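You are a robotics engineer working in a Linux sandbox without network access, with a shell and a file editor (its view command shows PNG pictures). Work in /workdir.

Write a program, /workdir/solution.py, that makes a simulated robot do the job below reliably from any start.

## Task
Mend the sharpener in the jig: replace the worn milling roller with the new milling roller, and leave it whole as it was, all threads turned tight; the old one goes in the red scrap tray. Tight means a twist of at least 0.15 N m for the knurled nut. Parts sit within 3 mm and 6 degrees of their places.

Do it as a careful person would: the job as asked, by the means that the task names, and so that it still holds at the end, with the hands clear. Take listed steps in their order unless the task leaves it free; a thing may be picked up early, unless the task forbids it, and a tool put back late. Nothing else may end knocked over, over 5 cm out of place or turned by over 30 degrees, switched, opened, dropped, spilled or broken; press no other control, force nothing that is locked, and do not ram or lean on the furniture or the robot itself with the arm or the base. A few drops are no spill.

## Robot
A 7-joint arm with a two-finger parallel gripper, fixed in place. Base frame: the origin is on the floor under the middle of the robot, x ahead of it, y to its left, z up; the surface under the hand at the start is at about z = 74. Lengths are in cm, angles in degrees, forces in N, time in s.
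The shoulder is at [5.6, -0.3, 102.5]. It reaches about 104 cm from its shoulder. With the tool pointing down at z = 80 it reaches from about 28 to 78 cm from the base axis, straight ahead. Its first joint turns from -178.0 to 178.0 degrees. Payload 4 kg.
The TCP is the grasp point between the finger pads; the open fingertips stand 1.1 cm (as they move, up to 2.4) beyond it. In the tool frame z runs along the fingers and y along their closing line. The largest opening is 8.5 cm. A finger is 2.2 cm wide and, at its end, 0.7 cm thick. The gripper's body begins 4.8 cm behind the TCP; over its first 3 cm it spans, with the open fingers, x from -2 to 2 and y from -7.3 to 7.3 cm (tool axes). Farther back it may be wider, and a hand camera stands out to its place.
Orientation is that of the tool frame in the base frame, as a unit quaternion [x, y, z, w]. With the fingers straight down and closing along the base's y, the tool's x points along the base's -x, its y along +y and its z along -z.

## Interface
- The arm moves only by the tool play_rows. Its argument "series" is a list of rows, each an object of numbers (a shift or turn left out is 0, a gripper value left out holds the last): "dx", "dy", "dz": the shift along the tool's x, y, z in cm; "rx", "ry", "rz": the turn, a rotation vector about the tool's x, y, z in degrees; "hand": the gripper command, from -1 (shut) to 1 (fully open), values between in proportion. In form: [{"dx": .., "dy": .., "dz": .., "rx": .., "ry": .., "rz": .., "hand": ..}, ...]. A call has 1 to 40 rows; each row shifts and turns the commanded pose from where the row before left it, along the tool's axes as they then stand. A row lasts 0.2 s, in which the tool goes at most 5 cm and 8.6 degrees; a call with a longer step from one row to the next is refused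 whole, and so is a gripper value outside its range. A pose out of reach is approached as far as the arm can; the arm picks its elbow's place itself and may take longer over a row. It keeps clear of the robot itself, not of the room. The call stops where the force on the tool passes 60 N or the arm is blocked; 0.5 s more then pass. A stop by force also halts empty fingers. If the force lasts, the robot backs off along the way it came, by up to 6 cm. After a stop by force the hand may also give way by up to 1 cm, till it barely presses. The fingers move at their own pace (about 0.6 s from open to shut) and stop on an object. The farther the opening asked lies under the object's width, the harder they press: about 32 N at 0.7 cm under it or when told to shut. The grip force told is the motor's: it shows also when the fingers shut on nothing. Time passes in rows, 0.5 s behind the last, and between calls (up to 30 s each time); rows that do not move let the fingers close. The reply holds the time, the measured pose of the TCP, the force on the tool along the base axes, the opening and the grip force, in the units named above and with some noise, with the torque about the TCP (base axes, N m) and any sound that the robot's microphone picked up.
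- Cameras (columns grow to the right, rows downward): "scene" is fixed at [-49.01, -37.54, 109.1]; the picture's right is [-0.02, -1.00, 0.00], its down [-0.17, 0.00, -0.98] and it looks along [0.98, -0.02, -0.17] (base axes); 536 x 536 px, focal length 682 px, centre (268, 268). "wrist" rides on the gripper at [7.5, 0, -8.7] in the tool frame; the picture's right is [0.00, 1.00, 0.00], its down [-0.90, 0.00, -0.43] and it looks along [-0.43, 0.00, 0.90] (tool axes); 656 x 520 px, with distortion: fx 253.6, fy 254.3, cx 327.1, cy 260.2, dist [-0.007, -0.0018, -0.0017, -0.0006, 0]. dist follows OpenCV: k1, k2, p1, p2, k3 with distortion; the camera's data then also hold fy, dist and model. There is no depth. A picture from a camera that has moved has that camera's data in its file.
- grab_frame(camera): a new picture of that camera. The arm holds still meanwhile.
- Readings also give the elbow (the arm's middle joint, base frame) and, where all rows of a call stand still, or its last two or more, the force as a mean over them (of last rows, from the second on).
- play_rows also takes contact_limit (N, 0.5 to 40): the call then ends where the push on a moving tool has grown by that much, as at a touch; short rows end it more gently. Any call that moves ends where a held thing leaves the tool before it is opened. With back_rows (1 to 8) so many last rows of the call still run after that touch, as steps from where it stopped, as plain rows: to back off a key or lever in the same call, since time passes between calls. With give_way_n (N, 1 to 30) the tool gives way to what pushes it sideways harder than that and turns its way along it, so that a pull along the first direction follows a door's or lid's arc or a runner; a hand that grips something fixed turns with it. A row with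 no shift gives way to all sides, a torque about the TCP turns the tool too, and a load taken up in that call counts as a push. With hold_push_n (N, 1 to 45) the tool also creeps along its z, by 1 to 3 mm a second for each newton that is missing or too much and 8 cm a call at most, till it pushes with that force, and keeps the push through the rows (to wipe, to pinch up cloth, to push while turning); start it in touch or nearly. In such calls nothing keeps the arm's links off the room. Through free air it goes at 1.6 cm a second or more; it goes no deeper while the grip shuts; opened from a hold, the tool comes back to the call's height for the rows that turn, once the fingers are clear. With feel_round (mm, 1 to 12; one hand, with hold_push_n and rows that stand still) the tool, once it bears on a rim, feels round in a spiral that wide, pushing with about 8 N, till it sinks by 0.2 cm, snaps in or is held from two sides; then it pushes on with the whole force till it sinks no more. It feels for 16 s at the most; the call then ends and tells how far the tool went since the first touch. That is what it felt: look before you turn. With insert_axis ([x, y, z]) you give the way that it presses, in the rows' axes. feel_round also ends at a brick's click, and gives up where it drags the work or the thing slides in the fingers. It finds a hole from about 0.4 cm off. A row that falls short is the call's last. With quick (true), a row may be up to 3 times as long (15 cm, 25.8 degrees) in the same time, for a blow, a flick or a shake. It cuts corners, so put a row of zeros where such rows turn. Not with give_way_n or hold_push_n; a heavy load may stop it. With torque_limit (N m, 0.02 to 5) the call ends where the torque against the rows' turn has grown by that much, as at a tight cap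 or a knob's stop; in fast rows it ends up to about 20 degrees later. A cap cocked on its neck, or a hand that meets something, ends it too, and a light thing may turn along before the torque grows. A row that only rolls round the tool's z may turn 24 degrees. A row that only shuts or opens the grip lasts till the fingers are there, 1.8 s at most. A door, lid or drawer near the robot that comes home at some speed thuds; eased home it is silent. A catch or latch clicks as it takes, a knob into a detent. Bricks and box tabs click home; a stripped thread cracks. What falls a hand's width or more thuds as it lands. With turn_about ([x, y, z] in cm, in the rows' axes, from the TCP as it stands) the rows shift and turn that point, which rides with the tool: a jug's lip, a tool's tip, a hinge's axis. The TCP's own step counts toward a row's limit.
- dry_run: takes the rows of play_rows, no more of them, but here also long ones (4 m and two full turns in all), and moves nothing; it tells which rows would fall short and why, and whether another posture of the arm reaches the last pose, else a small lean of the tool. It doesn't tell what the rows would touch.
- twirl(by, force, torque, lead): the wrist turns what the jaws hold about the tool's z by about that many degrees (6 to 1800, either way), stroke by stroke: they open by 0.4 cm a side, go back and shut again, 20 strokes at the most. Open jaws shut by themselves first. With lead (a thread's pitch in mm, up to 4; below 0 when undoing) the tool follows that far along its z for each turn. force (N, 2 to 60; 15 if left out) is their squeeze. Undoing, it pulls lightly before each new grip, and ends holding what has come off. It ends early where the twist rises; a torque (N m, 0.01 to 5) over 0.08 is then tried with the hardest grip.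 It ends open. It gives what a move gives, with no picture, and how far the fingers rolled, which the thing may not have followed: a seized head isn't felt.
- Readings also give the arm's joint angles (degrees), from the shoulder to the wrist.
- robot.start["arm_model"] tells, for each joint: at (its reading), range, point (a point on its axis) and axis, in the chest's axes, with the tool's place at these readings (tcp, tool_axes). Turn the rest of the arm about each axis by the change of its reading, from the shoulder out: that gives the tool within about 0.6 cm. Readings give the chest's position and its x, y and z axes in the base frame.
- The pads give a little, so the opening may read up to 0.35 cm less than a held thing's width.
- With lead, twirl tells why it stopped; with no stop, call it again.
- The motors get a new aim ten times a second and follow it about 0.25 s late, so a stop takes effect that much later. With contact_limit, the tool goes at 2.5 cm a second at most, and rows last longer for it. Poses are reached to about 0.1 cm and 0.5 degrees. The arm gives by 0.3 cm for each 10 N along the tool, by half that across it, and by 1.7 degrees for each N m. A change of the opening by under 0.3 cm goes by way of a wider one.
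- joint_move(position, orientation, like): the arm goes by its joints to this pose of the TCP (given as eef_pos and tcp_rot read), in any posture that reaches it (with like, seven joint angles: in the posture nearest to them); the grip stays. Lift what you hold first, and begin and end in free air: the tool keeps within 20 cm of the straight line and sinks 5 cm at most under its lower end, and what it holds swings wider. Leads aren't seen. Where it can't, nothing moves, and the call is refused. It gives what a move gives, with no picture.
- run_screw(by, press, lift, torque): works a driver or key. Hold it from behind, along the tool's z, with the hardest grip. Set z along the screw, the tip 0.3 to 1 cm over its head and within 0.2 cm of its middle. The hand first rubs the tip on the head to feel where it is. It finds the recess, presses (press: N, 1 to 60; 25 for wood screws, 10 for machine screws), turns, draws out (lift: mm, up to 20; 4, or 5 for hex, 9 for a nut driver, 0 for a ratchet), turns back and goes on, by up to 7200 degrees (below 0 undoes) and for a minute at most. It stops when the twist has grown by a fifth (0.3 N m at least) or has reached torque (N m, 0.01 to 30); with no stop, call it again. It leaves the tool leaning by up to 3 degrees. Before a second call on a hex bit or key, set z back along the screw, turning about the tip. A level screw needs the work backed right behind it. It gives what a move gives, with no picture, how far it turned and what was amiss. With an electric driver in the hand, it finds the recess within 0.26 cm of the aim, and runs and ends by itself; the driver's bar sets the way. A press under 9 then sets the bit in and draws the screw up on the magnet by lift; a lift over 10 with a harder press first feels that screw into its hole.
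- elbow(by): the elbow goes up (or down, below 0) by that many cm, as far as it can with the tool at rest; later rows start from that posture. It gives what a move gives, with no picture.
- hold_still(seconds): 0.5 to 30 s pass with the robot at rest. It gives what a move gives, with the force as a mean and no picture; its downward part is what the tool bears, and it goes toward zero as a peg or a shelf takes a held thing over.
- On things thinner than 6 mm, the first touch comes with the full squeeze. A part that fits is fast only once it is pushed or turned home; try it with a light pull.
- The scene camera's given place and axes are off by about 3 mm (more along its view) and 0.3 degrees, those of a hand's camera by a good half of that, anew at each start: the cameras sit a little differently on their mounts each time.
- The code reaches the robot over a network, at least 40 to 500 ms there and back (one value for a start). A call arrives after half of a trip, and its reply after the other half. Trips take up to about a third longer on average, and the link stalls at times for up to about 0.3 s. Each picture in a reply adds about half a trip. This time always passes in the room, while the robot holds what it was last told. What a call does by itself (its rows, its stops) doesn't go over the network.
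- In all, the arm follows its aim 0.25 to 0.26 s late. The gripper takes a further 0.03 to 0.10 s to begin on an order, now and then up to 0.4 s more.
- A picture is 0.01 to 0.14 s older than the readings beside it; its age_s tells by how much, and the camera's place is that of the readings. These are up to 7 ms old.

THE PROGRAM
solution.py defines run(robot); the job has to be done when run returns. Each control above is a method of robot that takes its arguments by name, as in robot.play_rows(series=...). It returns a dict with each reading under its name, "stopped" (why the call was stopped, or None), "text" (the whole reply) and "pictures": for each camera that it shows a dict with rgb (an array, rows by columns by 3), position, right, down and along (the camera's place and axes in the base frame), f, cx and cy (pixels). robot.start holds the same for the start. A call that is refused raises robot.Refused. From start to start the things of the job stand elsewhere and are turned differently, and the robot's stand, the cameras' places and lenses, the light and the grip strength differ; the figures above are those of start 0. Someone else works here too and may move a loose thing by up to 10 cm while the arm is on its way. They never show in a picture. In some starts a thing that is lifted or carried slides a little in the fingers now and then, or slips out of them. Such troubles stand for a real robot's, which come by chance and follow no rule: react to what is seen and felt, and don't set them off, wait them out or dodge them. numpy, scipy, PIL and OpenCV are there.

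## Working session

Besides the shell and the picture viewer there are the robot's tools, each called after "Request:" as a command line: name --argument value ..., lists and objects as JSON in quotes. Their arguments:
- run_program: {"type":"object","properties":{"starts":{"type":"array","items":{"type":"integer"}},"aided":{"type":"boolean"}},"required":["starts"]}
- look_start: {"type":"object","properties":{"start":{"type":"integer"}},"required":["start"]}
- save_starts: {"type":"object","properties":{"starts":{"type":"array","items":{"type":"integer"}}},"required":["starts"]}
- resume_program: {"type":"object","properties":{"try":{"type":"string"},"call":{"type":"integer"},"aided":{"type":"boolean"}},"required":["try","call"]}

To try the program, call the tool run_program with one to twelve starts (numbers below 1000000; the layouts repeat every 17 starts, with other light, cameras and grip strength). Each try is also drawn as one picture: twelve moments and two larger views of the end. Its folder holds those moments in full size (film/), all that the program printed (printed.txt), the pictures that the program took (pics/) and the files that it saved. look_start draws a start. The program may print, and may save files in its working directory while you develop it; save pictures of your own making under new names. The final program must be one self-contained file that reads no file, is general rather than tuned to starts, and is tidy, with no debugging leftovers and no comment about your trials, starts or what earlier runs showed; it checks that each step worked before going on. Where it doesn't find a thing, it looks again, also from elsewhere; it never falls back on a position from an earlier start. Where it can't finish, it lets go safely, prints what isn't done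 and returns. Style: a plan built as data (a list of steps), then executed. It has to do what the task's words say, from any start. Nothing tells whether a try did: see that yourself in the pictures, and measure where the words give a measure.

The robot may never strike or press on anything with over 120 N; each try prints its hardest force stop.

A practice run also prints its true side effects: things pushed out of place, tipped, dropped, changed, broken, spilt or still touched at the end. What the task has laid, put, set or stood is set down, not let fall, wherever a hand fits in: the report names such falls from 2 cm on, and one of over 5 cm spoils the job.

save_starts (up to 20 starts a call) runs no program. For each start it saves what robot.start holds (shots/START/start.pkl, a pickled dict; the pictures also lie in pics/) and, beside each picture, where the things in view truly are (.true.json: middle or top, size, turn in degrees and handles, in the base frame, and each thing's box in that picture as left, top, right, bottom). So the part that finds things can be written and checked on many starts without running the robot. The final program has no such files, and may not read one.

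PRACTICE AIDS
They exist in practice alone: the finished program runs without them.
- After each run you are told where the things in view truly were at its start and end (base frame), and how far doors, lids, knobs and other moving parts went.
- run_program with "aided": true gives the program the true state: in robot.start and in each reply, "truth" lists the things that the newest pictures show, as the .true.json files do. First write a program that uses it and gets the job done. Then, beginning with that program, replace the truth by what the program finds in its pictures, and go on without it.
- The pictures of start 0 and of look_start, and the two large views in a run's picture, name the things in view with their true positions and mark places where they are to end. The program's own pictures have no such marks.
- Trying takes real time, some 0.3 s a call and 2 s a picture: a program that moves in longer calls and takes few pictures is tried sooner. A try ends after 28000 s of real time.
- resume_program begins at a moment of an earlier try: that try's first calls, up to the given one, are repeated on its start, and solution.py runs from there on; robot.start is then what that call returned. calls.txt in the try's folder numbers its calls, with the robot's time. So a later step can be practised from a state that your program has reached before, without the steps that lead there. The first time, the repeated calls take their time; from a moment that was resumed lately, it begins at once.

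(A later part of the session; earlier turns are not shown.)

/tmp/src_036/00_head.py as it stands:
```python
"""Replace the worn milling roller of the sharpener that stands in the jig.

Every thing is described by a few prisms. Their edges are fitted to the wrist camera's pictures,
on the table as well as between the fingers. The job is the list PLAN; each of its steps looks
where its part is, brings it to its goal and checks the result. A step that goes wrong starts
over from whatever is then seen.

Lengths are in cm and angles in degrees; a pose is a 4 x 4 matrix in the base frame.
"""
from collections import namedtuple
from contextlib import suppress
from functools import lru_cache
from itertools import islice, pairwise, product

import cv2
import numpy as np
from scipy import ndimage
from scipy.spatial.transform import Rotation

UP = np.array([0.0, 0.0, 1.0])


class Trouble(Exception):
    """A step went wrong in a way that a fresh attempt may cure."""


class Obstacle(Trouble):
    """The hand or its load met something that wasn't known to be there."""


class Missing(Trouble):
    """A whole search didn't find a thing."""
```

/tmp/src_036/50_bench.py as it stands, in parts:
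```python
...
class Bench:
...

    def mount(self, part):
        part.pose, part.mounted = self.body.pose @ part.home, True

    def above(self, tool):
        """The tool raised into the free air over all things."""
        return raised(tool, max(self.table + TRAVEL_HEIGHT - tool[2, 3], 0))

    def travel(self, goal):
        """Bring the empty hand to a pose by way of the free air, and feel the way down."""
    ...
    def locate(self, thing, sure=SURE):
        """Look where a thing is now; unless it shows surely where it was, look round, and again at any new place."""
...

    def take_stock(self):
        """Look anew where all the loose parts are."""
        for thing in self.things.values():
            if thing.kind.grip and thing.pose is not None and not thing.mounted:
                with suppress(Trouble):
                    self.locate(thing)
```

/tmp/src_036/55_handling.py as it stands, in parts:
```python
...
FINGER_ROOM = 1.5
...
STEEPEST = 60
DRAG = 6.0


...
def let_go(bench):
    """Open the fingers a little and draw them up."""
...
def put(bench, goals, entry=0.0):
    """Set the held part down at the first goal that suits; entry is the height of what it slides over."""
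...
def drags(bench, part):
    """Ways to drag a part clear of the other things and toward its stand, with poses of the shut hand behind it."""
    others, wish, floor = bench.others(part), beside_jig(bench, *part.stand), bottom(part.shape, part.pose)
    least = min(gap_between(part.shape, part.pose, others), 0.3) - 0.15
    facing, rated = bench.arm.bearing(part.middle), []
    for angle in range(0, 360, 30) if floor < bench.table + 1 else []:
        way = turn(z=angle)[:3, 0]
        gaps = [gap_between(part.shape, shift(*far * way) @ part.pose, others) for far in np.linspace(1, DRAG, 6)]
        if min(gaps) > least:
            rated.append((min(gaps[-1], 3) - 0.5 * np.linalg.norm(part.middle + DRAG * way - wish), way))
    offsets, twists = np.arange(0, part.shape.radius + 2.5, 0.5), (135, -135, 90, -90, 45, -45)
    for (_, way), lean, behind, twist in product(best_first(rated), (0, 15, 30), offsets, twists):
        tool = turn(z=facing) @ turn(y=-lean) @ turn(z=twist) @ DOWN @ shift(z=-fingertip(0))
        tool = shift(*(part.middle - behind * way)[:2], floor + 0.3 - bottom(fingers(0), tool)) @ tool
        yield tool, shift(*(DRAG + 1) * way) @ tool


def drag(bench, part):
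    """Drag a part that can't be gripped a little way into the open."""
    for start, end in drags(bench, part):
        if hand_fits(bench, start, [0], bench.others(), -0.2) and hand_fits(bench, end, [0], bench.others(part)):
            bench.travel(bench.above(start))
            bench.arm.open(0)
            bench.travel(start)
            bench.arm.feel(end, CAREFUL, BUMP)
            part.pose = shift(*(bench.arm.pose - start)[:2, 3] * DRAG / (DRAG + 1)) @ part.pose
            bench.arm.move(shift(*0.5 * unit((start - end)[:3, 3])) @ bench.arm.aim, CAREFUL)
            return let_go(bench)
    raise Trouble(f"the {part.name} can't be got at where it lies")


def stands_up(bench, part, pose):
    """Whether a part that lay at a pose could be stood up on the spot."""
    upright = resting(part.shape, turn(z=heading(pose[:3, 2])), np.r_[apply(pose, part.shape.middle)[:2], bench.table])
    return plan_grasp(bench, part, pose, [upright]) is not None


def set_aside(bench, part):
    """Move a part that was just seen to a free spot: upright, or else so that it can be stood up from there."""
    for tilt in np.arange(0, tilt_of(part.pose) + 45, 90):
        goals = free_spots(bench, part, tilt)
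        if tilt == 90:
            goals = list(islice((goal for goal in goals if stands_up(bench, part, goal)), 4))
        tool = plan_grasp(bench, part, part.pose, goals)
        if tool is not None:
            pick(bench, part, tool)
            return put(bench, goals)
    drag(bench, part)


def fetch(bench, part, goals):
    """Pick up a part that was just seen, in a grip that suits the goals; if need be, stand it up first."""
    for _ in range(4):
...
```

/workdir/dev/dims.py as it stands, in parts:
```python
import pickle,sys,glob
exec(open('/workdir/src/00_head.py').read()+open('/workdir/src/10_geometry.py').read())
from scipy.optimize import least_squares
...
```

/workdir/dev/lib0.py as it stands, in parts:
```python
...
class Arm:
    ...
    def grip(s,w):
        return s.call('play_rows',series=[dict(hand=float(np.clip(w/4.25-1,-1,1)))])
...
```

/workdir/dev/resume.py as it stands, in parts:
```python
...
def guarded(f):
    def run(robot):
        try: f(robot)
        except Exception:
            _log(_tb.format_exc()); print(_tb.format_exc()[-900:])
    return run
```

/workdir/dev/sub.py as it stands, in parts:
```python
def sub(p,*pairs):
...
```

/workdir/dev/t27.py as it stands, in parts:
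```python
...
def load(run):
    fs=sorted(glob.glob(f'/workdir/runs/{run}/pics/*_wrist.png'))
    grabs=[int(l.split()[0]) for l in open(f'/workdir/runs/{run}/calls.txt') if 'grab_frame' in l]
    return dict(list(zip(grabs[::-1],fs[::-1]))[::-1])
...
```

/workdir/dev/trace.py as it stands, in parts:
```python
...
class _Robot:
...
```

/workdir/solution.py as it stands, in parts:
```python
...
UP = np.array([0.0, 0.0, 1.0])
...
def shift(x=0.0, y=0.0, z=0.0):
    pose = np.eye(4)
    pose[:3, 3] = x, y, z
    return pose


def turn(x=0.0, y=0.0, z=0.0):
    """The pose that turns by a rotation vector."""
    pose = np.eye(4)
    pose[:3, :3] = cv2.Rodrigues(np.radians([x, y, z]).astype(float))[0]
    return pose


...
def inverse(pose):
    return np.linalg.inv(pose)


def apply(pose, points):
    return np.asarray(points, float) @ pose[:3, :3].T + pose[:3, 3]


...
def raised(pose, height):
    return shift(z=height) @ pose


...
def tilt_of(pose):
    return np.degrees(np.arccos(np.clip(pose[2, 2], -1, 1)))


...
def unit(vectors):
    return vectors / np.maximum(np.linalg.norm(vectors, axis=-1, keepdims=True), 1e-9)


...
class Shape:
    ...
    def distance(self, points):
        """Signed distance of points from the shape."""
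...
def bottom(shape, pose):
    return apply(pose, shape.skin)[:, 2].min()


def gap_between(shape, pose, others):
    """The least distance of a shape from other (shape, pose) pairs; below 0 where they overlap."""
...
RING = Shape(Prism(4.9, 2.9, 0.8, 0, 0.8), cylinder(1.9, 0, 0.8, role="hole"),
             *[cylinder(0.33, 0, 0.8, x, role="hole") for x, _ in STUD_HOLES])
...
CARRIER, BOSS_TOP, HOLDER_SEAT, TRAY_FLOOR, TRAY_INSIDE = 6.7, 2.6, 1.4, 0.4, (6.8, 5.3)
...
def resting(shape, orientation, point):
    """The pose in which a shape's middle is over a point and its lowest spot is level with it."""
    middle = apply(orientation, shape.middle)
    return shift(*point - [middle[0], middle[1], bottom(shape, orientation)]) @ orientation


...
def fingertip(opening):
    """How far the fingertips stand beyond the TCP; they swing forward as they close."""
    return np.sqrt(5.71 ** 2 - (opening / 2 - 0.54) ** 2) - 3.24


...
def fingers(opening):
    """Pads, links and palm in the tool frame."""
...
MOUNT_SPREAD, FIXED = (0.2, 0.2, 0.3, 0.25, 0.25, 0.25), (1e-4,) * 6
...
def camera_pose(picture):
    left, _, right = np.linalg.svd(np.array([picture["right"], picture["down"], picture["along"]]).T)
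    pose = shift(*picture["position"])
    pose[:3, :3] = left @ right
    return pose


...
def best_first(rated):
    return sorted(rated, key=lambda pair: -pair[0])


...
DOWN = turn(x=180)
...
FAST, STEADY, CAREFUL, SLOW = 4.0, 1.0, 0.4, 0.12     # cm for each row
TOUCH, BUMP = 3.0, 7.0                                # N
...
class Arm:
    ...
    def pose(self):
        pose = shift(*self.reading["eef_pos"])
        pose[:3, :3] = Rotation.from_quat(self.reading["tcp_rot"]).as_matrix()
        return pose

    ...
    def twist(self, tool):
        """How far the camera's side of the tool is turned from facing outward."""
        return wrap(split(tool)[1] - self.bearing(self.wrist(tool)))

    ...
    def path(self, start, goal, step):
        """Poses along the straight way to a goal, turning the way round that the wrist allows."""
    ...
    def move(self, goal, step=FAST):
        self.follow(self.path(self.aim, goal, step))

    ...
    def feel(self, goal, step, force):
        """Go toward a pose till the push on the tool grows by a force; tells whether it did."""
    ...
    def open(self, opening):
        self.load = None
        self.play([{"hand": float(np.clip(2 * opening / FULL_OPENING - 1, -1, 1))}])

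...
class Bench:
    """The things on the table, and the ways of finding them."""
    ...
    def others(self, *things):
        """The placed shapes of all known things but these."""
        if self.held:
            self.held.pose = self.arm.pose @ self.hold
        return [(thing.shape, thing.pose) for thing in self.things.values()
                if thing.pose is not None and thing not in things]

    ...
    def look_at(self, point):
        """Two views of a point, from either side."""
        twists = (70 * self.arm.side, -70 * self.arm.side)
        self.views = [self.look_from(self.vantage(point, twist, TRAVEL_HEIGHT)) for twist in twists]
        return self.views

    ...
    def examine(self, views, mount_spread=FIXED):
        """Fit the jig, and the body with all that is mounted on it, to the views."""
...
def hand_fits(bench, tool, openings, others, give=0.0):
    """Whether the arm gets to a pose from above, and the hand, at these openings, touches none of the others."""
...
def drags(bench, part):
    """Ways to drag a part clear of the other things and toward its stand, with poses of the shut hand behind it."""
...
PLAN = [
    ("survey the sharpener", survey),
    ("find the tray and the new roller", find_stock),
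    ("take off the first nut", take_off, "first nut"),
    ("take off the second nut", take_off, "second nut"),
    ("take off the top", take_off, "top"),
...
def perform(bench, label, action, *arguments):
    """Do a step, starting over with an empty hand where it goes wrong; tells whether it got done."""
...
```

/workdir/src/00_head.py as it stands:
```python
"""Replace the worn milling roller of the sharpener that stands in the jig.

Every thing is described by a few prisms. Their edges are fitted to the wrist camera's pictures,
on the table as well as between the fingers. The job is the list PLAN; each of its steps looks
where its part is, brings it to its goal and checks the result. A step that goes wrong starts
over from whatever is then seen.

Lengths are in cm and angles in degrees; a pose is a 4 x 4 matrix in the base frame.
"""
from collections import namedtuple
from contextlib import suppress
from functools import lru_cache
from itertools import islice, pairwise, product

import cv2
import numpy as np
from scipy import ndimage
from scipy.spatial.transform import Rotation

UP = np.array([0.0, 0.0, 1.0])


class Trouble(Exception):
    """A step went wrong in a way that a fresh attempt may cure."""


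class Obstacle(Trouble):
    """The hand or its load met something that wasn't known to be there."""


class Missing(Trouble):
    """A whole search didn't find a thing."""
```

Request:
run_program --starts '[65,66,67,68,69,70,71,72,73,74,75,76]'

```text
start 65: the program ran to its end; ended at 1381 s after 607 calls; force stops 0; side effects: none; picture: runs/036_start65/film.png
truly, at the start (base frame, cm): new milling roller middle [34.8, -36.4, 78.3], turned -160.0 degrees; ring gear middle [50.2, -41.7, 85.3], turned -135.0 degrees; sharpener top middle [50.2, -41.7, 87.0], turned -135.0 degrees; knurled nut middle [53.0, -38.9, 88.3], turned -135.0 degrees; knurled nut middle [47.4, -44.5, 88.3], turned -135.0 degrees; worn milling roller middle [49.4, -40.9, 83.6], turned -135.0 degrees
truly, at the end (base frame, cm): new milling roller middle [49.4, -40.9, 83.6], turned -168.0 degrees; ring gear middle [50.2, -41.7, 85.3], turned -136.0 degrees; sharpener top middle [50.2, -41.7, 87.0], turned -136.0 degrees; knurled nut middle [53.1, -38.9, 88.3], turned -56.0 degrees; knurled nut middle [47.4, -44.5, 88.3], turned -44.0 degrees; worn milling roller middle [40.4, -60.1, 77.3], turned -165.0 degrees; red scrap tray top [40.3, -60.1, 74.4], turned -135.0 degrees; scrap tray middle [40.3, -60.1, 75.4], turned -135.0 degrees; sharpener body middle [50.2, -41.7, 81.5], turned -136.0 degrees; roller holder middle [34.8, -36.4, 75.6], turned -160.0 degrees; leaflet middle [79.3, -58.3, 87.3], turned -143.0 degrees
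The sharpener is mended.

start 66: the program ran to its end; ended at 1334 s after 615 calls; force stops 0; side effects: none; picture: runs/036_start66/film.png
truly, at the start (base frame, cm): new milling roller middle [19.5, -54.9, 78.3], turned -146.0 degrees; ring gear middle [36.1, -55.9, 85.3], turned -135.0 degrees; sharpener top middle [36.1, -55.9, 87.0], turned -135.0 degrees; knurled nut middle [38.9, -53.0, 88.3], turned -135.0 degrees; knurled nut middle [33.2, -58.7, 88.3], turned -135.0 degrees; worn milling roller middle [35.3, -55.1, 83.6], turned -135.0 degrees; red scrap tray top [26.2, -74.2, 74.4], turned -135.0 degrees
truly, at the end (base frame, cm): new milling roller middle [35.4, -55.0, 83.6], turned -128.0 degrees; ring gear middle [36.1, -55.8, 85.3], turned -136.0 degrees; sharpener top middle [36.1, -55.8, 87.0], turned -136.0 degrees; knurled nut middle [39.0, -53.0, 88.3], turned -33.0 degrees; knurled nut middle [33.2, -58.6, 88.3], turned -36.0 degrees; worn milling roller middle [26.2, -74.4, 77.3], turned -150.0 degrees; red scrap tray top [26.2, -74.2, 74.4], turned -135.0 degrees; sharpener body middle [36.1, -55.8, 81.5], turned -136.0 degrees; scrap tray middle [26.2, -74.2, 75.4], turned -135.0 degrees; roller holder middle [19.4, -54.9, 75.6], turned -146.0 degrees; leaflet middle [57.4, -80.9, 87.3], turned -116.0 degrees
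put on the top: the top is no longer where it was
The sharpener is mended.

start 67: the program ran to its end; ended at 1496 s after 612 calls; force stops 0; side effects: none; picture: runs/036_start67/film.png
truly, at the start (base frame, cm): new milling roller middle [23.5, -54.7, 78.3], turned -129.0 degrees; ring gear middle [43.1, -55.9, 85.3], turned -135.0 degrees; sharpener top middle [43.1, -55.9, 87.0], turned -135.0 degrees; knurled nut middle [46.0, -53.0, 88.3], turned -135.0 degrees; knurled nut middle [40.3, -58.7, 88.3], turned -135.0 degrees; worn milling roller middle [42.4, -55.1, 83.6], turned -135.0 degrees; red scrap tray top [33.2, -74.2, 74.4], turned -135.0 degrees; roller holder middle [23.5, -54.7, 75.6], turned -129.0 degrees
truly, at the end (base frame, cm): new milling roller middle [42.4, -55.0, 83.6], turned -113.0 degrees; ring gear middle [43.2, -55.8, 85.3], turned -136.0 degrees; sharpener top middle [43.1, -55.8, 87.0], turned -136.0 degrees; knurled nut middle [46.0, -53.0, 88.3], turned -32.0 degrees; knurled nut middle [40.3, -58.6, 88.3], turned -39.0 degrees; worn milling roller middle [33.1, -74.7, 77.3], turned -120.0 degrees; red scrap tray top [33.2, -74.2, 74.4], turned -135.0 degrees; sharpener body middle [43.2, -55.8, 81.5], turned -136.0 degrees; scrap tray middle [33.2, -74.2, 75.4], turned -135.0 degrees; roller holder middle [23.5, -54.6, 75.6], turned -129.0 degrees; leaflet middle [51.7, -79.0, 87.3], turned -135.0 degrees
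The sharpener is mended.

start 68: the program ran to its end; ended at 1239 s after 595 calls; force stops 0; side effects: none; picture: runs/036_start68/film.png
truly, at the start (base frame, cm): new milling roller middle [18.8, -51.5, 78.3], turned -140.0 degrees; ring gear middle [39.6, -38.2, 85.3], turned -135.0 degrees; sharpener top middle [39.6, -38.2, 87.0], turned -135.0 degrees; knurled nut middle [42.4, -35.3, 88.3], turned -135.0 degrees; knurled nut middle [36.8, -41.0, 88.3], turned -135.0 degrees; worn milling roller middle [38.8, -37.4, 83.6], turned -135.0 degrees; red scrap tray top [29.7, -56.6, 74.4], turned -135.0 degrees; sharpener body middle [39.6, -38.2, 81.5], turned -135.0 degrees; roller holder middle [18.8, -51.5, 75.6], turned -140.0 degrees; scrap tray middle [29.7, -56.6, 75.4], turned -135.0 degrees
truly, at the end (base frame, cm): new milling roller middle [38.9, -37.4, 83.6], turned -118.0 degrees; ring gear middle [39.6, -38.2, 85.3], turned -136.0 degrees; sharpener top middle [39.6, -38.2, 87.0], turned -136.0 degrees; knurled nut middle [42.5, -35.4, 88.3], turned -34.0 degrees; knurled nut middle [36.8, -41.0, 88.3], turned -37.0 degrees; worn milling roller middle [29.7, -56.6, 77.3], turned -150.0 degrees; red scrap tray top [29.7, -56.6, 74.4], turned -135.0 degrees; scrap tray middle [29.7, -56.6, 75.4], turned -135.0 degrees; sharpener body middle [39.6, -38.2, 81.5], turned -136.0 degrees; roller holder middle [18.8, -51.5, 75.6], turned -140.0 degrees; leaflet middle [63.2, -68.1, 87.3], turned -141.0 degrees
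The sharpener is mended.

start 69: the program ran to its end; ended at 1275 s after 601 calls; force stops 0; side effects: none; picture: runs/036_start69/film.png
truly, at the start (base frame, cm): new milling roller middle [23.9, -54.3, 78.3], turned -102.0 degrees; ring gear middle [43.1, -41.7, 85.3], turned -135.0 degrees; sharpener top middle [43.1, -41.7, 87.0], turned -135.0 degrees; knurled nut middle [46.0, -38.9, 88.3], turned -135.0 degrees; knurled nut middle [40.3, -44.5, 88.3], turned -135.0 degrees; worn milling roller middle [42.4, -40.9, 83.6], turned -135.0 degrees; red scrap tray top [33.2, -60.1, 74.4], turned -135.0 degrees; sharpener body middle [43.1, -41.7, 81.5], turned -135.0 degrees
truly, at the end (base frame, cm): new milling roller middle [42.4, -40.9, 83.6], turned -68.0 degrees; ring gear middle [43.2, -41.7, 85.3], turned -136.0 degrees; sharpener top middle [43.2, -41.7, 87.0], turned -136.0 degrees; knurled nut middle [46.0, -38.9, 88.3], turned -39.0 degrees; knurled nut middle [40.3, -44.5, 88.3], turned -23.0 degrees; worn milling roller middle [33.2, -60.0, 77.3], turned -150.0 degrees; red scrap tray top [33.2, -60.1, 74.4], turned -135.0 degrees; scrap tray middle [33.2, -60.1, 75.4], turned -135.0 degrees; roller holder middle [23.9, -54.4, 75.6], turned -102.0 degrees; sharpener body middle [43.2, -41.7, 81.5], turned -136.0 degrees; leaflet middle [72.6, -56.3, 87.3], turned -147.0 degrees
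The sharpener is mended.

start 70: the program ran to its end; ended at 709 s after 276 calls; force stops 0; side effects: none; picture: runs/036_start70/film.png
truly, at the start (base frame, cm): new milling roller middle [24.7, -48.4, 78.3], turned -110.0 degrees; ring gear middle [43.1, -48.8, 85.3], turned -135.0 degrees; sharpener top middle [43.1, -48.8, 87.0], turned -135.0 degrees; knurled nut middle [46.0, -46.0, 88.3], turned -135.0 degrees; knurled nut middle [40.3, -51.6, 88.3], turned -135.0 degrees; worn milling roller middle [42.4, -48.0, 83.6], turned -135.0 degrees; red scrap tray top [33.2, -67.2, 74.4], turned -135.0 degrees
truly, at the end (base frame, cm): new milling roller middle [24.7, -48.4, 78.3], turned -110.0 degrees; ring gear middle [54.4, -41.8, 75.9], turned -132.0 degrees; sharpener top middle [52.3, -39.7, 75.3], turned -133.0 degrees; knurled nut middle [55.7, -24.6, 75.2], turned 33.0 degrees; knurled nut middle [60.2, -28.9, 75.2], turned 33.0 degrees; worn milling roller middle [42.4, -48.0, 83.6], turned -134.0 degrees; red scrap tray top [33.2, -67.2, 74.4], turned -135.0 degrees; sharpener body middle [43.2, -48.8, 81.5], turned -135.0 degrees; roller holder middle [24.7, -48.4, 75.6], turned -110.0 degrees; leaflet middle [64.4, -74.0, 87.3], turned -132.0 degrees; scrap tray middle [33.2, -67.2, 75.4], turned -135.0 degrees
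take off the top: the part slipped out of the fingers
take off the ring gear: the part slipped out of the fingers
take off the ring gear: the ring gear can't be got at where it lies
take off the ring gear: the ring gear can't be got at where it lies
take off the ring gear: the ring gear can't be got at where it lies
take off the ring gear: the ring gear can't be got at where it lies
take off the ring gear: the ring gear can't be got at where it lies
take off the ring gear: the ring gear can't be got at where it lies
take off the ring gear: the ring gear can't be got at where it lies
take off the ring gear: the ring gear can't be got at where it lies
take off the ring gear: the ring gear can't be got at where it lies
Not done: take off the ring gear; find the worn roller; put the worn roller in the tray; put in the new roller; put on the ring gear; put on the top; screw on the second nut; screw on the first nut; see that the worn roller is still in the tray

start 71: the program ran to its end; ended at 1267 s after 601 calls; force stops 0; side effects: none; picture: runs/036_start71/film.png
truly, at the start (base frame, cm): new milling roller middle [11.3, -47.1, 78.3], turned -135.0 degrees; ring gear middle [32.5, -45.3, 85.3], turned -135.0 degrees; sharpener top middle [32.5, -45.3, 87.0], turned -135.0 degrees; knurled nut middle [35.4, -42.4, 88.3], turned -135.0 degrees; knurled nut middle [29.7, -48.1, 88.3], turned -135.0 degrees; worn milling roller middle [31.7, -44.5, 83.6], turned -135.0 degrees; red scrap tray top [22.6, -63.6, 74.4], turned -135.0 degrees; sharpener body middle [32.5, -45.3, 81.5], turned -135.0 degrees; leaflet middle [56.0, -52.0, 87.3], turned -135.0 degrees
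truly, at the end (base frame, cm): new milling roller middle [31.8, -44.5, 83.6], turned -104.0 degrees; ring gear middle [32.6, -45.2, 85.3], turned -135.0 degrees; sharpener top middle [32.5, -45.2, 87.0], turned -135.0 degrees; knurled nut middle [35.4, -42.4, 88.3], turned -38.0 degrees; knurled nut middle [29.7, -48.0, 88.3], turned -44.0 degrees; worn milling roller middle [22.6, -63.6, 77.3], turned -150.0 degrees; red scrap tray top [22.6, -63.6, 74.4], turned -135.0 degrees; scrap tray middle [22.6, -63.6, 75.4], turned -135.0 degrees; sharpener body middle [32.5, -45.2, 81.5], turned -135.0 degrees; roller holder middle [11.3, -47.1, 75.6], turned -135.0 degrees; leaflet middle [56.0, -52.0, 87.3], turned -135.0 degrees
The sharpener is mended.

start 72: the program ran to its end; ended at 1317 s after 628 calls; force stops 0; side effects: none; picture: runs/036_start72/film.png
truly, at the start (base frame, cm): new milling roller middle [22.7, -56.8, 78.3], turned -100.0 degrees; ring gear middle [39.6, -52.3, 85.3], turned -135.0 degrees; sharpener top middle [39.6, -52.3, 87.0], turned -135.0 degrees; knurled nut middle [42.4, -49.5, 88.3], turned -135.0 degrees; knurled nut middle [36.8, -55.1, 88.3], turned -135.0 degrees; worn milling roller middle [38.8, -51.5, 83.6], turned -135.0 degrees; red scrap tray top [29.7, -70.7, 74.4], turned -135.0 degrees; sharpener body middle [39.6, -52.3, 81.5], turned -135.0 degrees; leaflet middle [61.5, -57.4, 87.3], turned -131.0 degrees
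truly, at the end (base frame, cm): new milling roller middle [38.9, -51.5, 83.6], turned -73.0 degrees; ring gear middle [39.6, -52.3, 85.3], turned -136.0 degrees; sharpener top middle [39.6, -52.3, 87.0], turned -136.0 degrees; knurled nut middle [42.5, -49.5, 88.3], turned -38.0 degrees; knurled nut middle [36.8, -55.1, 88.3], turned -42.0 degrees; worn milling roller middle [29.8, -70.7, 77.3], turned -120.0 degrees; red scrap tray top [29.7, -70.7, 74.4], turned -135.0 degrees; scrap tray middle [29.7, -70.7, 75.4], turned -135.0 degrees; sharpener body middle [39.6, -52.3, 81.5], turned -136.0 degrees; roller holder middle [22.7, -56.8, 75.6], turned -100.0 degrees; leaflet middle [61.5, -57.4, 87.3], turned -131.0 degrees
The sharpener is mended.

start 73: the program ran to its end; ended at 1323 s after 617 calls; force stops 0; side effects: none; picture: runs/036_start73/film.png
truly, at the start (base frame, cm): new milling roller middle [27.7, -49.2, 78.3], turned -126.0 degrees; ring gear middle [43.1, -41.7, 85.3], turned -135.0 degrees; sharpener top middle [43.1, -41.7, 87.0], turned -135.0 degrees; knurled nut middle [46.0, -38.9, 88.3], turned -135.0 degrees; knurled nut middle [40.3, -44.5, 88.3], turned -135.0 degrees; worn milling roller middle [42.4, -40.9, 83.6], turned -135.0 degrees; red scrap tray top [33.2, -60.1, 74.4], turned -135.0 degrees; sharpener body middle [43.1, -41.7, 81.5], turned -135.0 degrees; roller holder middle [27.7, -49.2, 75.6], turned -126.0 degrees
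truly, at the end (base frame, cm): new milling roller middle [42.4, -41.0, 83.6], turned -100.0 degrees; ring gear middle [43.1, -41.7, 85.3], turned -136.0 degrees; sharpener top middle [43.1, -41.7, 87.0], turned -136.0 degrees; knurled nut middle [46.0, -38.9, 88.3], turned -56.0 degrees; knurled nut middle [40.3, -44.5, 88.3], turned -28.0 degrees; worn milling roller middle [33.2, -60.0, 77.3], turned -146.0 degrees; red scrap tray top [33.2, -60.1, 74.4], turned -135.0 degrees; scrap tray middle [33.2, -60.1, 75.4], turned -135.0 degrees; roller holder middle [27.7, -49.2, 75.6], turned -126.0 degrees; sharpener body middle [43.1, -41.7, 81.5], turned -136.0 degrees; leaflet middle [70.3, -59.0, 87.3], turned -122.0 degrees
The sharpener is mended.

start 74: the program ran to its end; ended at 1456 s after 633 calls; force stops 0; side effects: none; picture: runs/036_start74/film.png
truly, at the start (base frame, cm): new milling roller middle [32.3, -56.9, 78.3], turned -170.0 degrees; ring gear middle [50.2, -48.8, 85.3], turned -135.0 degrees; sharpener top middle [50.2, -48.8, 87.0], turned -135.0 degrees; knurled nut middle [53.0, -46.0, 88.3], turned -135.0 degrees; knurled nut middle [47.4, -51.6, 88.3], turned -135.0 degrees; worn milling roller middle [49.4, -48.0, 83.6], turned -135.0 degrees; red scrap tray top [40.3, -67.2, 74.4], turned -135.0 degrees; roller holder middle [32.3, -56.9, 75.6], turned -170.0 degrees
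truly, at the end (base frame, cm): new milling roller middle [49.4, -48.0, 83.6], turned -153.0 degrees; ring gear middle [50.2, -48.7, 85.3], turned -136.0 degrees; sharpener top middle [50.2, -48.8, 87.0], turned -136.0 degrees; knurled nut middle [53.1, -46.0, 88.3], turned -42.0 degrees; knurled nut middle [47.3, -51.6, 88.3], turned -23.0 degrees; worn milling roller middle [40.3, -67.1, 77.3], turned -151.0 degrees; red scrap tray top [40.3, -67.2, 74.4], turned -135.0 degrees; roller holder middle [32.4, -56.9, 75.6], turned -170.0 degrees; scrap tray middle [40.3, -67.2, 75.4], turned -135.0 degrees; sharpener body middle [50.2, -48.8, 81.5], turned -136.0 degrees; leaflet middle [70.1, -77.1, 87.3], turned -141.0 degrees
The sharpener is mended.

start 75: the program ran to its end; ended at 1398 s after 636 calls; force stops 0; side effects: none; picture: runs/036_start75/film.png
truly, at the start (base frame, cm): new milling roller middle [31.2, -59.5, 78.3], turned -104.0 degrees; ring gear middle [50.2, -48.8, 85.3], turned -135.0 degrees; sharpener top middle [50.2, -48.8, 87.0], turned -135.0 degrees; knurled nut middle [53.0, -46.0, 88.3], turned -135.0 degrees; knurled nut middle [47.4, -51.6, 88.3], turned -135.0 degrees; worn milling roller middle [49.4, -48.0, 83.6], turned -135.0 degrees; red scrap tray top [40.3, -67.2, 74.4], turned -135.0 degrees
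truly, at the end (base frame, cm): new milling roller middle [49.5, -48.0, 83.6], turned -93.0 degrees; ring gear middle [50.2, -48.8, 85.3], turned -136.0 degrees; sharpener top middle [50.2, -48.8, 87.0], turned -136.0 degrees; knurled nut middle [53.1, -46.0, 88.3], turned -49.0 degrees; knurled nut middle [47.4, -51.6, 88.3], turned -41.0 degrees; worn milling roller middle [40.1, -67.1, 77.3], turned -150.0 degrees; red scrap tray top [40.3, -67.2, 74.4], turned -135.0 degrees; scrap tray middle [40.3, -67.2, 75.4], turned -135.0 degrees; roller holder middle [31.2, -59.5, 75.6], turned -104.0 degrees; sharpener body middle [50.2, -48.8, 81.5], turned -136.0 degrees; leaflet middle [66.7, -74.2, 87.3], turned -142.0 degrees
put on the top: the part slipped out of the fingers
The sharpener is mended.

start 76: the program ran to its end; ended at 1404 s after 624 calls; force stops 0; side effects: none; picture: runs/036_start76/film.png
truly, at the start (base frame, cm): new milling roller middle [17.6, -52.5, 78.3], turned -133.0 degrees; ring gear middle [36.1, -55.9, 85.3], turned -135.0 degrees; sharpener top middle [36.1, -55.9, 87.0], turned -135.0 degrees; knurled nut middle [38.9, -53.0, 88.3], turned -135.0 degrees; knurled nut middle [33.2, -58.7, 88.3], turned -135.0 degrees; worn milling roller middle [35.3, -55.1, 83.6], turned -135.0 degrees; red scrap tray top [26.2, -74.2, 74.4], turned -135.0 degrees; roller holder middle [17.6, -52.5, 75.6], turned -133.0 degrees
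truly, at the end (base frame, cm): new milling roller middle [35.4, -55.0, 83.6], turned -131.0 degrees; ring gear middle [36.1, -55.8, 85.3], turned -136.0 degrees; sharpener top middle [36.1, -55.8, 87.0], turned -136.0 degrees; knurled nut middle [39.0, -53.0, 88.3], turned -69.0 degrees; knurled nut middle [33.2, -58.6, 88.3], turned -41.0 degrees; worn milling roller middle [26.0, -74.6, 77.3], turned -150.0 degrees; red scrap tray top [26.2, -74.2, 74.4], turned -135.0 degrees; sharpener body middle [36.1, -55.8, 81.5], turned -136.0 degrees; scrap tray middle [26.2, -74.2, 75.4], turned -135.0 degrees; roller holder middle [17.6, -52.5, 75.6], turned -133.0 degrees; leaflet middle [54.5, -80.3, 87.3], turned -119.0 degrees
The sharpener is mended.
```

View /workdir/runs/036_start70/film.png

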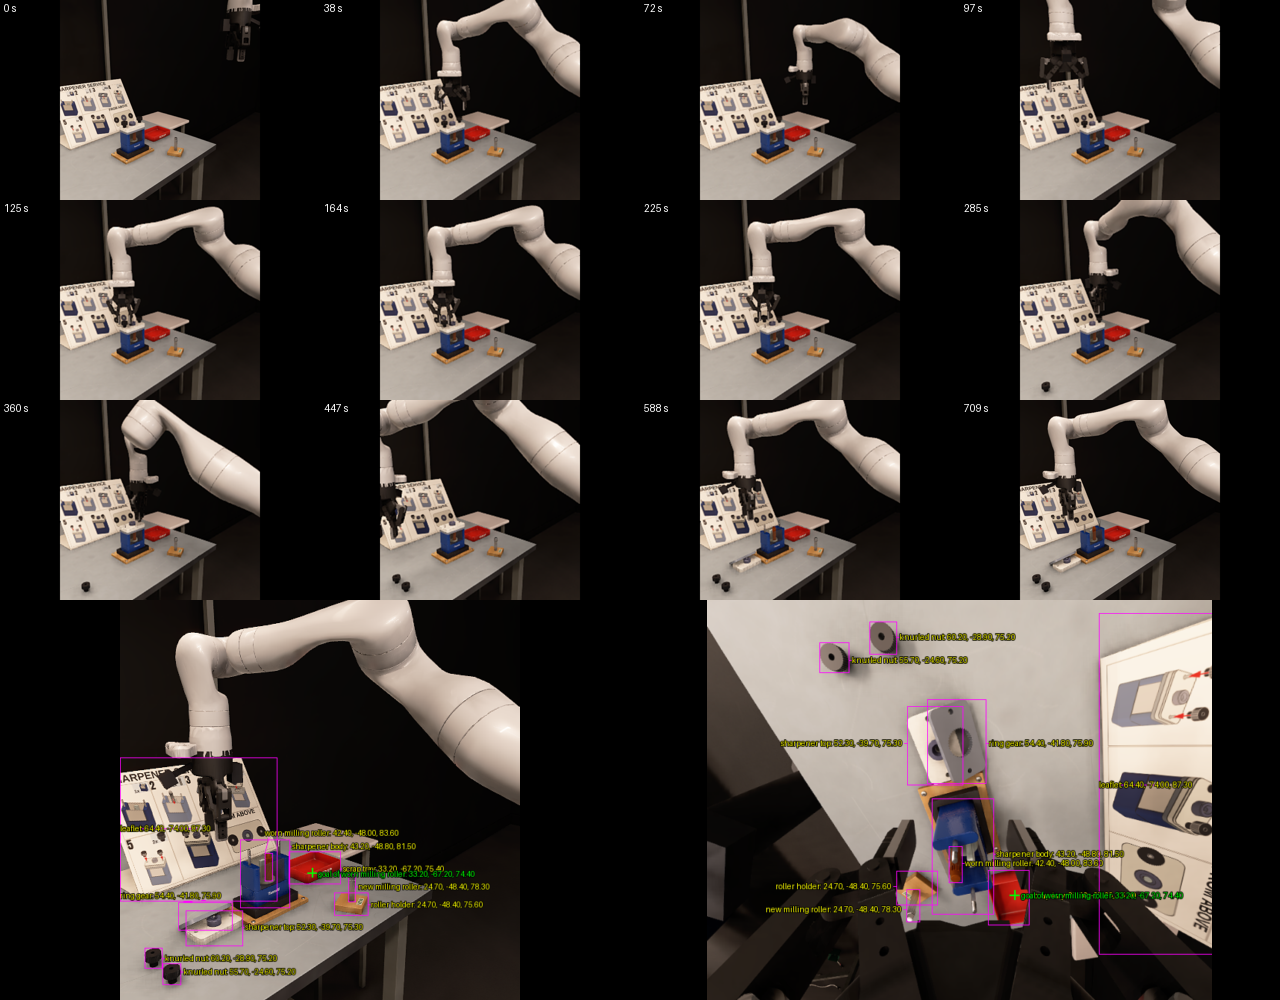

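View /workdir/runs/036_start75/film.png

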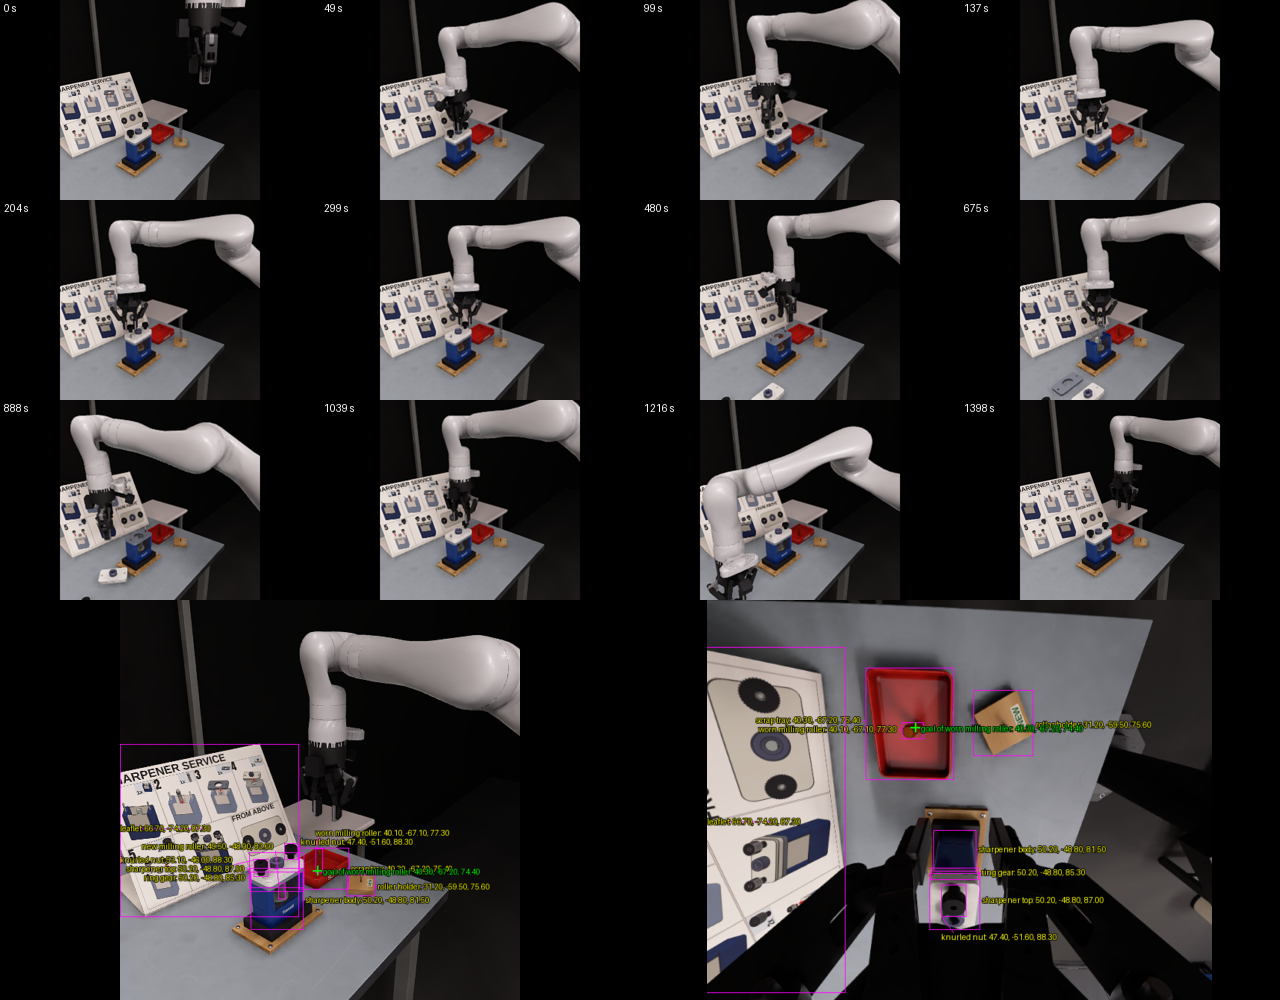

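```bash
cd /workdir; ls runs/036_start70 runs/036_start70/pics | head -80; tail -45 runs/036_start70/calls.txt | cut -c1-160; cat dev/resume.py
```

```text
runs/036_start70:
calls.txt
film
film.png
pics
printed.txt
solution.py

runs/036_start70/pics:
000_scene.json
000_scene.png
000_wrist.json
000_wrist.png
001_scene.json
001_scene.png
003_wrist.json
003_wrist.png
006_wrist.json
006_wrist.png
008_wrist.json
008_wrist.png
011_wrist.json
011_wrist.png
013_wrist.json
013_wrist.png
016_wrist.json
016_wrist.png
031_wrist.json
031_wrist.png
034_wrist.json
034_wrist.png
036_wrist.json
036_wrist.png
040_wrist.json
040_wrist.png
042_wrist.json
042_wrist.png
045_wrist.json
045_wrist.png
048_wrist.json
048_wrist.png
050_wrist.json
050_wrist.png
053_wrist.json
053_wrist.png
112_wrist.json
112_wrist.png
122_wrist.json
122_wrist.png
124_wrist.json
124_wrist.png
126_wrist.json
126_wrist.png
129_wrist.json
129_wrist.png
131_wrist.json
131_wrist.png
133_wrist.json
133_wrist.png
187_wrist.json
187_wrist.png
200_wrist.json
200_wrist.png
202_wrist.json
202_wrist.png
205_wrist.json
205_wrist.png
207_wrist.json
207_wrist.png
209_wrist.json
209_wrist.png
211_wrist.json
211_wrist.png
228_wrist.json
228_wrist.png
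231_wrist.json
231_wrist.png
233_wrist.json
233_wrist.png
235_wrist.json
232 598.5 s grab_frame
233 603.1 s play_rows
234 603.4 s grab_frame
235 610.3 s play_rows
236 610.7 s grab_frame
237 613.5 s play_rows
238 613.9 s grab_frame
239 618.5 s play_rows
240 618.9 s grab_frame
241 625.2 s play_rows
242 625.5 s grab_frame
243 628.5 s play_rows
244 628.9 s grab_frame
245 633.5 s play_rows
246 633.8 s grab_frame
247 639.8 s play_rows
248 640.1 s grab_frame
249 643.1 s play_rows
250 643.4 s grab_frame
251 648.1 s play_rows
252 648.4 s grab_frame
253 654.8 s play_rows
254 655.2 s grab_frame
255 658.9 s play_rows
256 659.2 s grab_frame
257 663.9 s play_rows
258 664.2 s grab_frame
259 670.4 s play_rows
260 670.8 s grab_frame
261 673.9 s play_rows
262 674.2 s grab_frame
263 678.9 s play_rows
264 679.2 s grab_frame
265 685.6 s play_rows
266 685.9 s grab_frame
267 689.0 s play_rows
268 689.3 s grab_frame
269 694.0 s play_rows
270 694.3 s grab_frame
271 700.3 s play_rows
272 700.6 s grab_frame
273 703.6 s play_rows
274 704.0 s grab_frame
275 708.6 s play_rows
276 709.0 s grab_frame


def restored(robot, run, n):
    """A bench in the state of the last picture at or before call n of an earlier run."""
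    f = open(f'/workdir/runs/{run}/shots.bin', 'rb'); last = None; views = []
    while True:
        try: s = _pickle.load(f)
        except EOFError: break
        if s['n'] > n: break
        last = s; views.append(s)
    layout = int(run.split('start')[1])
    first = _pickle.load(open(f'/workdir/shots/{layout}/start.pkl', 'rb'))
    robot = _Robot(robot); robot.start = first
    b = Bench(robot); s = last
    b.arm.mount, b.arm.correction, b.table = s['mount'], s['correction'], s['table']
    b.arm.reading = robot.hold_still(seconds=0.5); b.arm.aim = b.arm.pose
    for k, (p, m, h) in s['things'].items():
        t = b.things[k]; t.pose, t.mounted, t.home = p, m, h
    if s['held']: take_hold(b, b.things[s['held']], s['hold'])
    return b
def guarded(f):
    def run(robot):
        try: f(robot)
        except Exception:
            _log(_tb.format_exc()); print(_tb.format_exc()[-900:])
    return run
```

```bash
cd /workdir; cat > dev/t30.py <<'E'
import numpy as np, pickle, time, sys
sys.path.insert(0, '/workdir')
from solution import *
np.set_printoptions(suppress=True, precision=2, linewidth=200)
class R:
    class Refused(Exception): pass
R.start = pickle.load(open('/workdir/shots/2/start.pkl', 'rb'))
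def bench():
    b = Bench(R); T = b.things
    b.jig.pose = b.body.pose = shift(43.2, -48.8, 74) @ turn(z=-135)
    b.tray.pose = shift(33.2, -67.2, 74) @ turn(z=-135); b.holder.pose = shift(24.7, -48.4, 74) @ turn(z=-110)
    T['new roller'].pose = raised(b.holder.pose, HOLDER_SEAT)
    T['first nut'].pose = shift(55.7, -24.6, 74); T['second nut'].pose = shift(60.2, -28.9, 74)
    T['top'].pose = shift(52.3, -39.7, 74) @ turn(z=-133)
    T['ring gear'].pose = resting(RING, turn(z=-132) @ turn(x=-32.5), np.array([54.4, -41.8, 74]))
    return b
if __name__ == '__main__':
    b = bench(); ring = b.things['ring gear']
    print(ring.middle, gap_between(RING, ring.pose, b.others(ring)))
    for part in (ring, b.things['top']):
        t = time.time(); n = 0
        for start, end in drags(b, part):
            n += 1
            if hand_fits(b, start, [0], b.others(), -0.2) and hand_fits(b, end, [0], b.others(part)):
                print(part.name, n, (inverse(b.jig.pose) @ start)[:3, 3], (inverse(b.jig.pose) @ end)[:3, 3], 180 - tilt_of(start), b.arm.twist(start)); break
        print(part.name, n, 'tried', time.time() - t, apply(inverse(b.jig.pose), part.middle))
E
python dev/t30.py
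```

```text
[ 54.4 -41.8  75.9] -0.03524889886438176
ring gear 1152 tried 2.9253427982330322 [-12.87   2.97   1.9 ]
top 918 tried 2.612240791320801 [-12.87   0.     1.3 ]
```

```bash
cd /workdir; python - <<'E'
exec(open('/workdir/dev/sub.py').read())
sub('55_handling.py',
 ('DRAG = 6.0\n','DRAG, DRAG_HEIGHTS = 6.0, (0.3, 1.0, 1.7, 2.4, 3.1)\n'),
 (('    offsets, twists = np.arange(0, part.shape.radius + 2.5', 'def stands_up'),
'''    offsets, twists = np.arange(0, part.shape.radius + 2.5, 0.5), (135, -135, 90, -90, 45, -45)
    heights = [height for height in DRAG_HEIGHTS if height < np.ptp(apply(part.pose, part.shape.skin)[:, 2]) - 0.3]
    for height, (_, way), lean, behind, twist in product(heights, best_first(rated), (0, 15, 30), offsets, twists):
        tool = turn(z=facing) @ turn(y=-lean) @ turn(z=twist) @ DOWN @ shift(z=-fingertip(0))
        tool = shift(*(part.middle - behind * way)[:2], floor + height - bottom(fingers(0), tool)) @ tool
        yield np.linspace(tool, shift(*(DRAG + 1) * way) @ tool, 8)


def drag(bench, part):
    """Drag a part a little way into the open; tells whether there was a way to."""
    for tools in drags(bench, part):
        if (hand_fits(bench, tools[0], [0], bench.others(), -0.2)
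                and any(gap_between(fingers(0), tool, [(part.shape, part.pose)]) < -0.1 for tool in tools[:3])
                and all(hand_fits(bench, tool, [0], bench.others(part)) for tool in tools)):
            start, end = tools[[0, -1]]
            bench.travel(bench.above(start))
            bench.arm.open(0)
            bench.travel(start)
            bench.arm.feel(end, CAREFUL, BUMP)
            part.pose = shift(*(bench.arm.pose - start)[:2, 3] * DRAG / (DRAG + 1)) @ part.pose
            bench.arm.move(shift(*0.5 * unit((start - end)[:3, 3])) @ bench.arm.aim, CAREFUL)
            let_go(bench)
            return True
    return False


'''),
 ('''    """Move a part that was just seen to a free spot: upright, or else so that it can be stood up from there."""
''','''    """Move a part that was just seen to a free spot: upright, or else so that it can be stood up from there.

    If it can't be gripped, drag it into the open, or else a part that hems it in.
    """
'''),
 ('''            return put(bench, goals)
    drag(bench, part)
''','''            return put(bench, goals)
    near = [other for other in bench.loose_parts() if other is not part
            and gap_between(part.shape, part.pose, [(other.shape, other.pose)]) < FINGER_ROOM]
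    if not any(drag(bench, thing) for thing in (part, *near)):
        raise Obstacle(f"the {part.name} can't be got at where it lies")
'''))
sub('50_bench.py',
 (('    def take_stock', None),'''    def take_stock(self):
        """Look anew where all the loose parts are."""
        for part in self.loose_parts():
            with suppress(Trouble):
                self.locate(part)
'''),
 ('''    def mount(self, part):''','''    def loose_parts(self):
        return [part for part in self.things.values() if part.kind.grip and part.pose is not None and not part.mounted]

    def mount(self, part):'''))
sub('00_head.py',('"""The hand or its load met something that wasn\'t known to be there."""','"""Something is in the way of the hand or its load."""'))
E
dev/build.sh final; awk 'length>120' solution.py | wc -l
cat > dev/t31.py <<'E'
import sys; sys.path.insert(0, '/workdir/dev')
from t30 import *
b = bench(); ring = b.things['ring gear']
for part in (ring, b.things['top']):
    t = time.time(); n = 0; found = 0
    for tools in drags(b, part):
        n += 1
        if (hand_fits(b, tools[0], [0], b.others(), -0.2)
                and any(gap_between(fingers(0), tool, [(part.shape, part.pose)]) < -0.1 for tool in tools[:3])
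                and all(hand_fits(b, tool, [0], b.others(part)) for tool in tools)):
            start, end = tools[[0, -1]]
            print(part.name, n, (inverse(b.jig.pose) @ start)[:3, 3], (inverse(b.jig.pose) @ end)[:3, 3], 'tip', bottom(fingers(0), start) - 74, 180 - tilt_of(start), b.arm.twist(start), time.time() - t)
            found += 1
            if found > 3: break
    print(part.name, n, 'tried', time.time() - t, apply(inverse(b.jig.pose), part.middle))
E
python dev/t31.py; sed -n '205,232p' runs/036_start70/calls.txt
```

```text
1666 solution.py
0
ring gear 4947 [-11.83  -0.89   5.54] [-13.65   5.87   5.54] tip 3.0999999999999943 0.0 90.71689729790296 15.116541147232056
ring gear 4951 [-11.7   -1.38   5.54] [-13.52   5.38   5.54] tip 3.0999999999999943 0.0 135.81315149558873 15.168829441070557
ring gear 4952 [-11.7   -1.38   5.54] [-13.52   5.38   5.54] tip 3.0999999999999943 0.0 -134.18684850441127 15.212948322296143
ring gear 4953 [-11.7   -1.38   5.54] [-13.52   5.38   5.54] tip 3.0999999999999943 0.0 90.81315149558873 15.25087308883667
ring gear 4953 tried 15.251085758209229 [-12.87   2.97   1.9 ]
top 2754 tried 7.582393407821655 [-12.87   0.     1.3 ]
205 525.4 s dry_run
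206 530.7 s play_rows
207 531.9 s play_rows
208 535.0 s play_rows
209 536.0 s play_rows
210 538.5 s play_rows
211 540.4 s play_rows
212 541.9 s play_rows
213 545.1 s play_rows
214 546.5 s play_rows
215 556.4 s play_rows
216 557.7 s play_rows
217 560.2 s play_rows
218 561.7 s play_rows
219 564.1 s play_rows
220 564.4 s grab_frame
221 568.2 s play_rows
222 568.6 s grab_frame
223 573.2 s play_rows
224 573.6 s grab_frame
225 583.2 s play_rows
226 583.5 s grab_frame
227 588.1 s play_rows
228 588.5 s grab_frame
229 594.7 s play_rows
230 595.1 s grab_frame
231 598.1 s play_rows
232 598.5 s grab_frame
```

```bash
cd /workdir; python - <<'E'
exec(open('/workdir/dev/sub.py').read())
sub('55_handling.py',
 (('    for height, (_, way), lean, behind, twist in product(heights', '\n\ndef drag(bench'),
'''    for height, along, (_, way) in product(heights, part.kind.grip.shifts, best_first(rated)):
        tips = np.r_[(part.middle + along * part.pose[:3, 0])[:2], floor + height] - np.outer(offsets, way)
        room = np.array([shape.distance(apply(inverse(at), tips)) for shape, at in [(part.shape, part.pose), *others]])
        for lean, tip, twist in product((0, 15, 30), tips[(room.min(0) > 0.2) & (room[0] < 2.5)], twists):
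            tool = turn(z=facing) @ turn(y=-lean) @ turn(z=twist) @ DOWN @ shift(z=-fingertip(0))
            tool = shift(*tip - UP * bottom(fingers(0), tool)) @ tool
            yield np.linspace(tool, shift(*(DRAG + 1) * way) @ tool, 8)
'''))
E
dev/build.sh final; awk 'length>120' solution.py | wc -l; timeout 100 python dev/t31.py
cat > dev/e3.py <<'E'
def _resumed(robot):
    here = robot.start
    robot = _Robot(robot); robot.start = _pickle.load(open('/workdir/shots/2/start.pkl', 'rb'))
    b = Bench(robot); T = b.things
    b.arm.reading = here; b.arm.aim = b.arm.pose
    b.arm.mount = inverse(b.arm.pose) @ camera_pose(here['pictures']['wrist'])
    b.jig.pose = b.body.pose = shift(43.15, -48.8, 74) @ turn(z=-135); b.body.mounted = True
    b.tray.pose = shift(33.2, -67.2, 74) @ turn(z=-135); b.holder.pose = shift(24.7, -48.4, 74) @ turn(z=-110)
    T['new roller'].pose = raised(b.holder.pose, HOLDER_SEAT)
    T['first nut'].pose = shift(55.7, -24.6, 74); T['second nut'].pose = shift(60.2, -28.9, 74)
    T['top'].pose = shift(52.3, -39.7, 74) @ turn(z=-133)
    T['ring gear'].pose = resting(RING, turn(z=-132) @ turn(x=-32.5), np.array([54.4, -41.8, 74]))
    vs = b.look_at(b.body.middle)
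    for _ in range(2): b.examine(vs, MOUNT_SPREAD)
    print(perform(b, *PLAN[5]), perform(b, 'clear', clear_hand))
run = guarded(_resumed)
E
dev/build.sh dev/resume.py dev/e3.py
```

```text
1669 solution.py
0
ring gear 2001 [-16.9   -1.05   4.14] [-15.09   5.71   4.14] tip 1.7000000000000028 0.0 85.90352654711165 4.716270685195923
ring gear 2002 [-16.9   -1.05   4.14] [-15.09   5.71   4.14] tip 1.7000000000000028 0.0 -94.09647345288838 4.740194320678711
ring gear 2005 [-17.03  -1.53   4.14] [-15.22   5.23   4.14] tip 1.7000000000000028 0.0 130.7146119942335 4.7745444774627686
ring gear 2006 [-17.03  -1.53   4.14] [-15.22   5.23   4.14] tip 1.7000000000000028 0.0 -139.28538800576652 4.802799701690674
ring gear 2006 tried 4.803022623062134 [-12.87   2.97   1.9 ]
top 3186 tried 6.009881496429443 [-12.87   0.     1.3 ]
1790 solution.py
```

Request:
resume_program --try "036_start70" --call 224 --aided true

```text
start 70: the program ran to its end; ended at 654 s after 28 calls; force stops 0; side effects: none; picture: runs/037_start70/film.png
truly, at the start (base frame, cm): new milling roller middle [24.7, -48.4, 78.3], turned -110.0 degrees; ring gear middle [43.1, -48.8, 85.3], turned -135.0 degrees; sharpener top middle [43.1, -48.8, 87.0], turned -135.0 degrees; knurled nut middle [46.0, -46.0, 88.3], turned -135.0 degrees; knurled nut middle [40.3, -51.6, 88.3], turned -135.0 degrees; worn milling roller middle [42.4, -48.0, 83.6], turned -135.0 degrees; red scrap tray top [33.2, -67.2, 74.4], turned -135.0 degrees
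truly, at the end (base frame, cm): new milling roller middle [24.7, -48.4, 78.3], turned -110.0 degrees; ring gear middle [56.5, -43.9, 74.4], turned -133.0 degrees; sharpener top middle [52.3, -39.7, 75.3], turned -133.0 degrees; knurled nut middle [55.7, -24.6, 75.2], turned 33.0 degrees; knurled nut middle [60.2, -28.9, 75.2], turned 33.0 degrees; worn milling roller middle [42.4, -48.0, 83.6], turned -134.0 degrees; red scrap tray top [33.2, -67.2, 74.4], turned -135.0 degrees; sharpener body middle [43.2, -48.8, 81.5], turned -135.0 degrees; leaflet middle [64.4, -74.0, 87.3], turned -132.0 degrees; roller holder middle [24.7, -48.4, 75.6], turned -110.0 degrees; scrap tray middle [33.2, -67.2, 75.4], turned -135.0 degrees
True True
```

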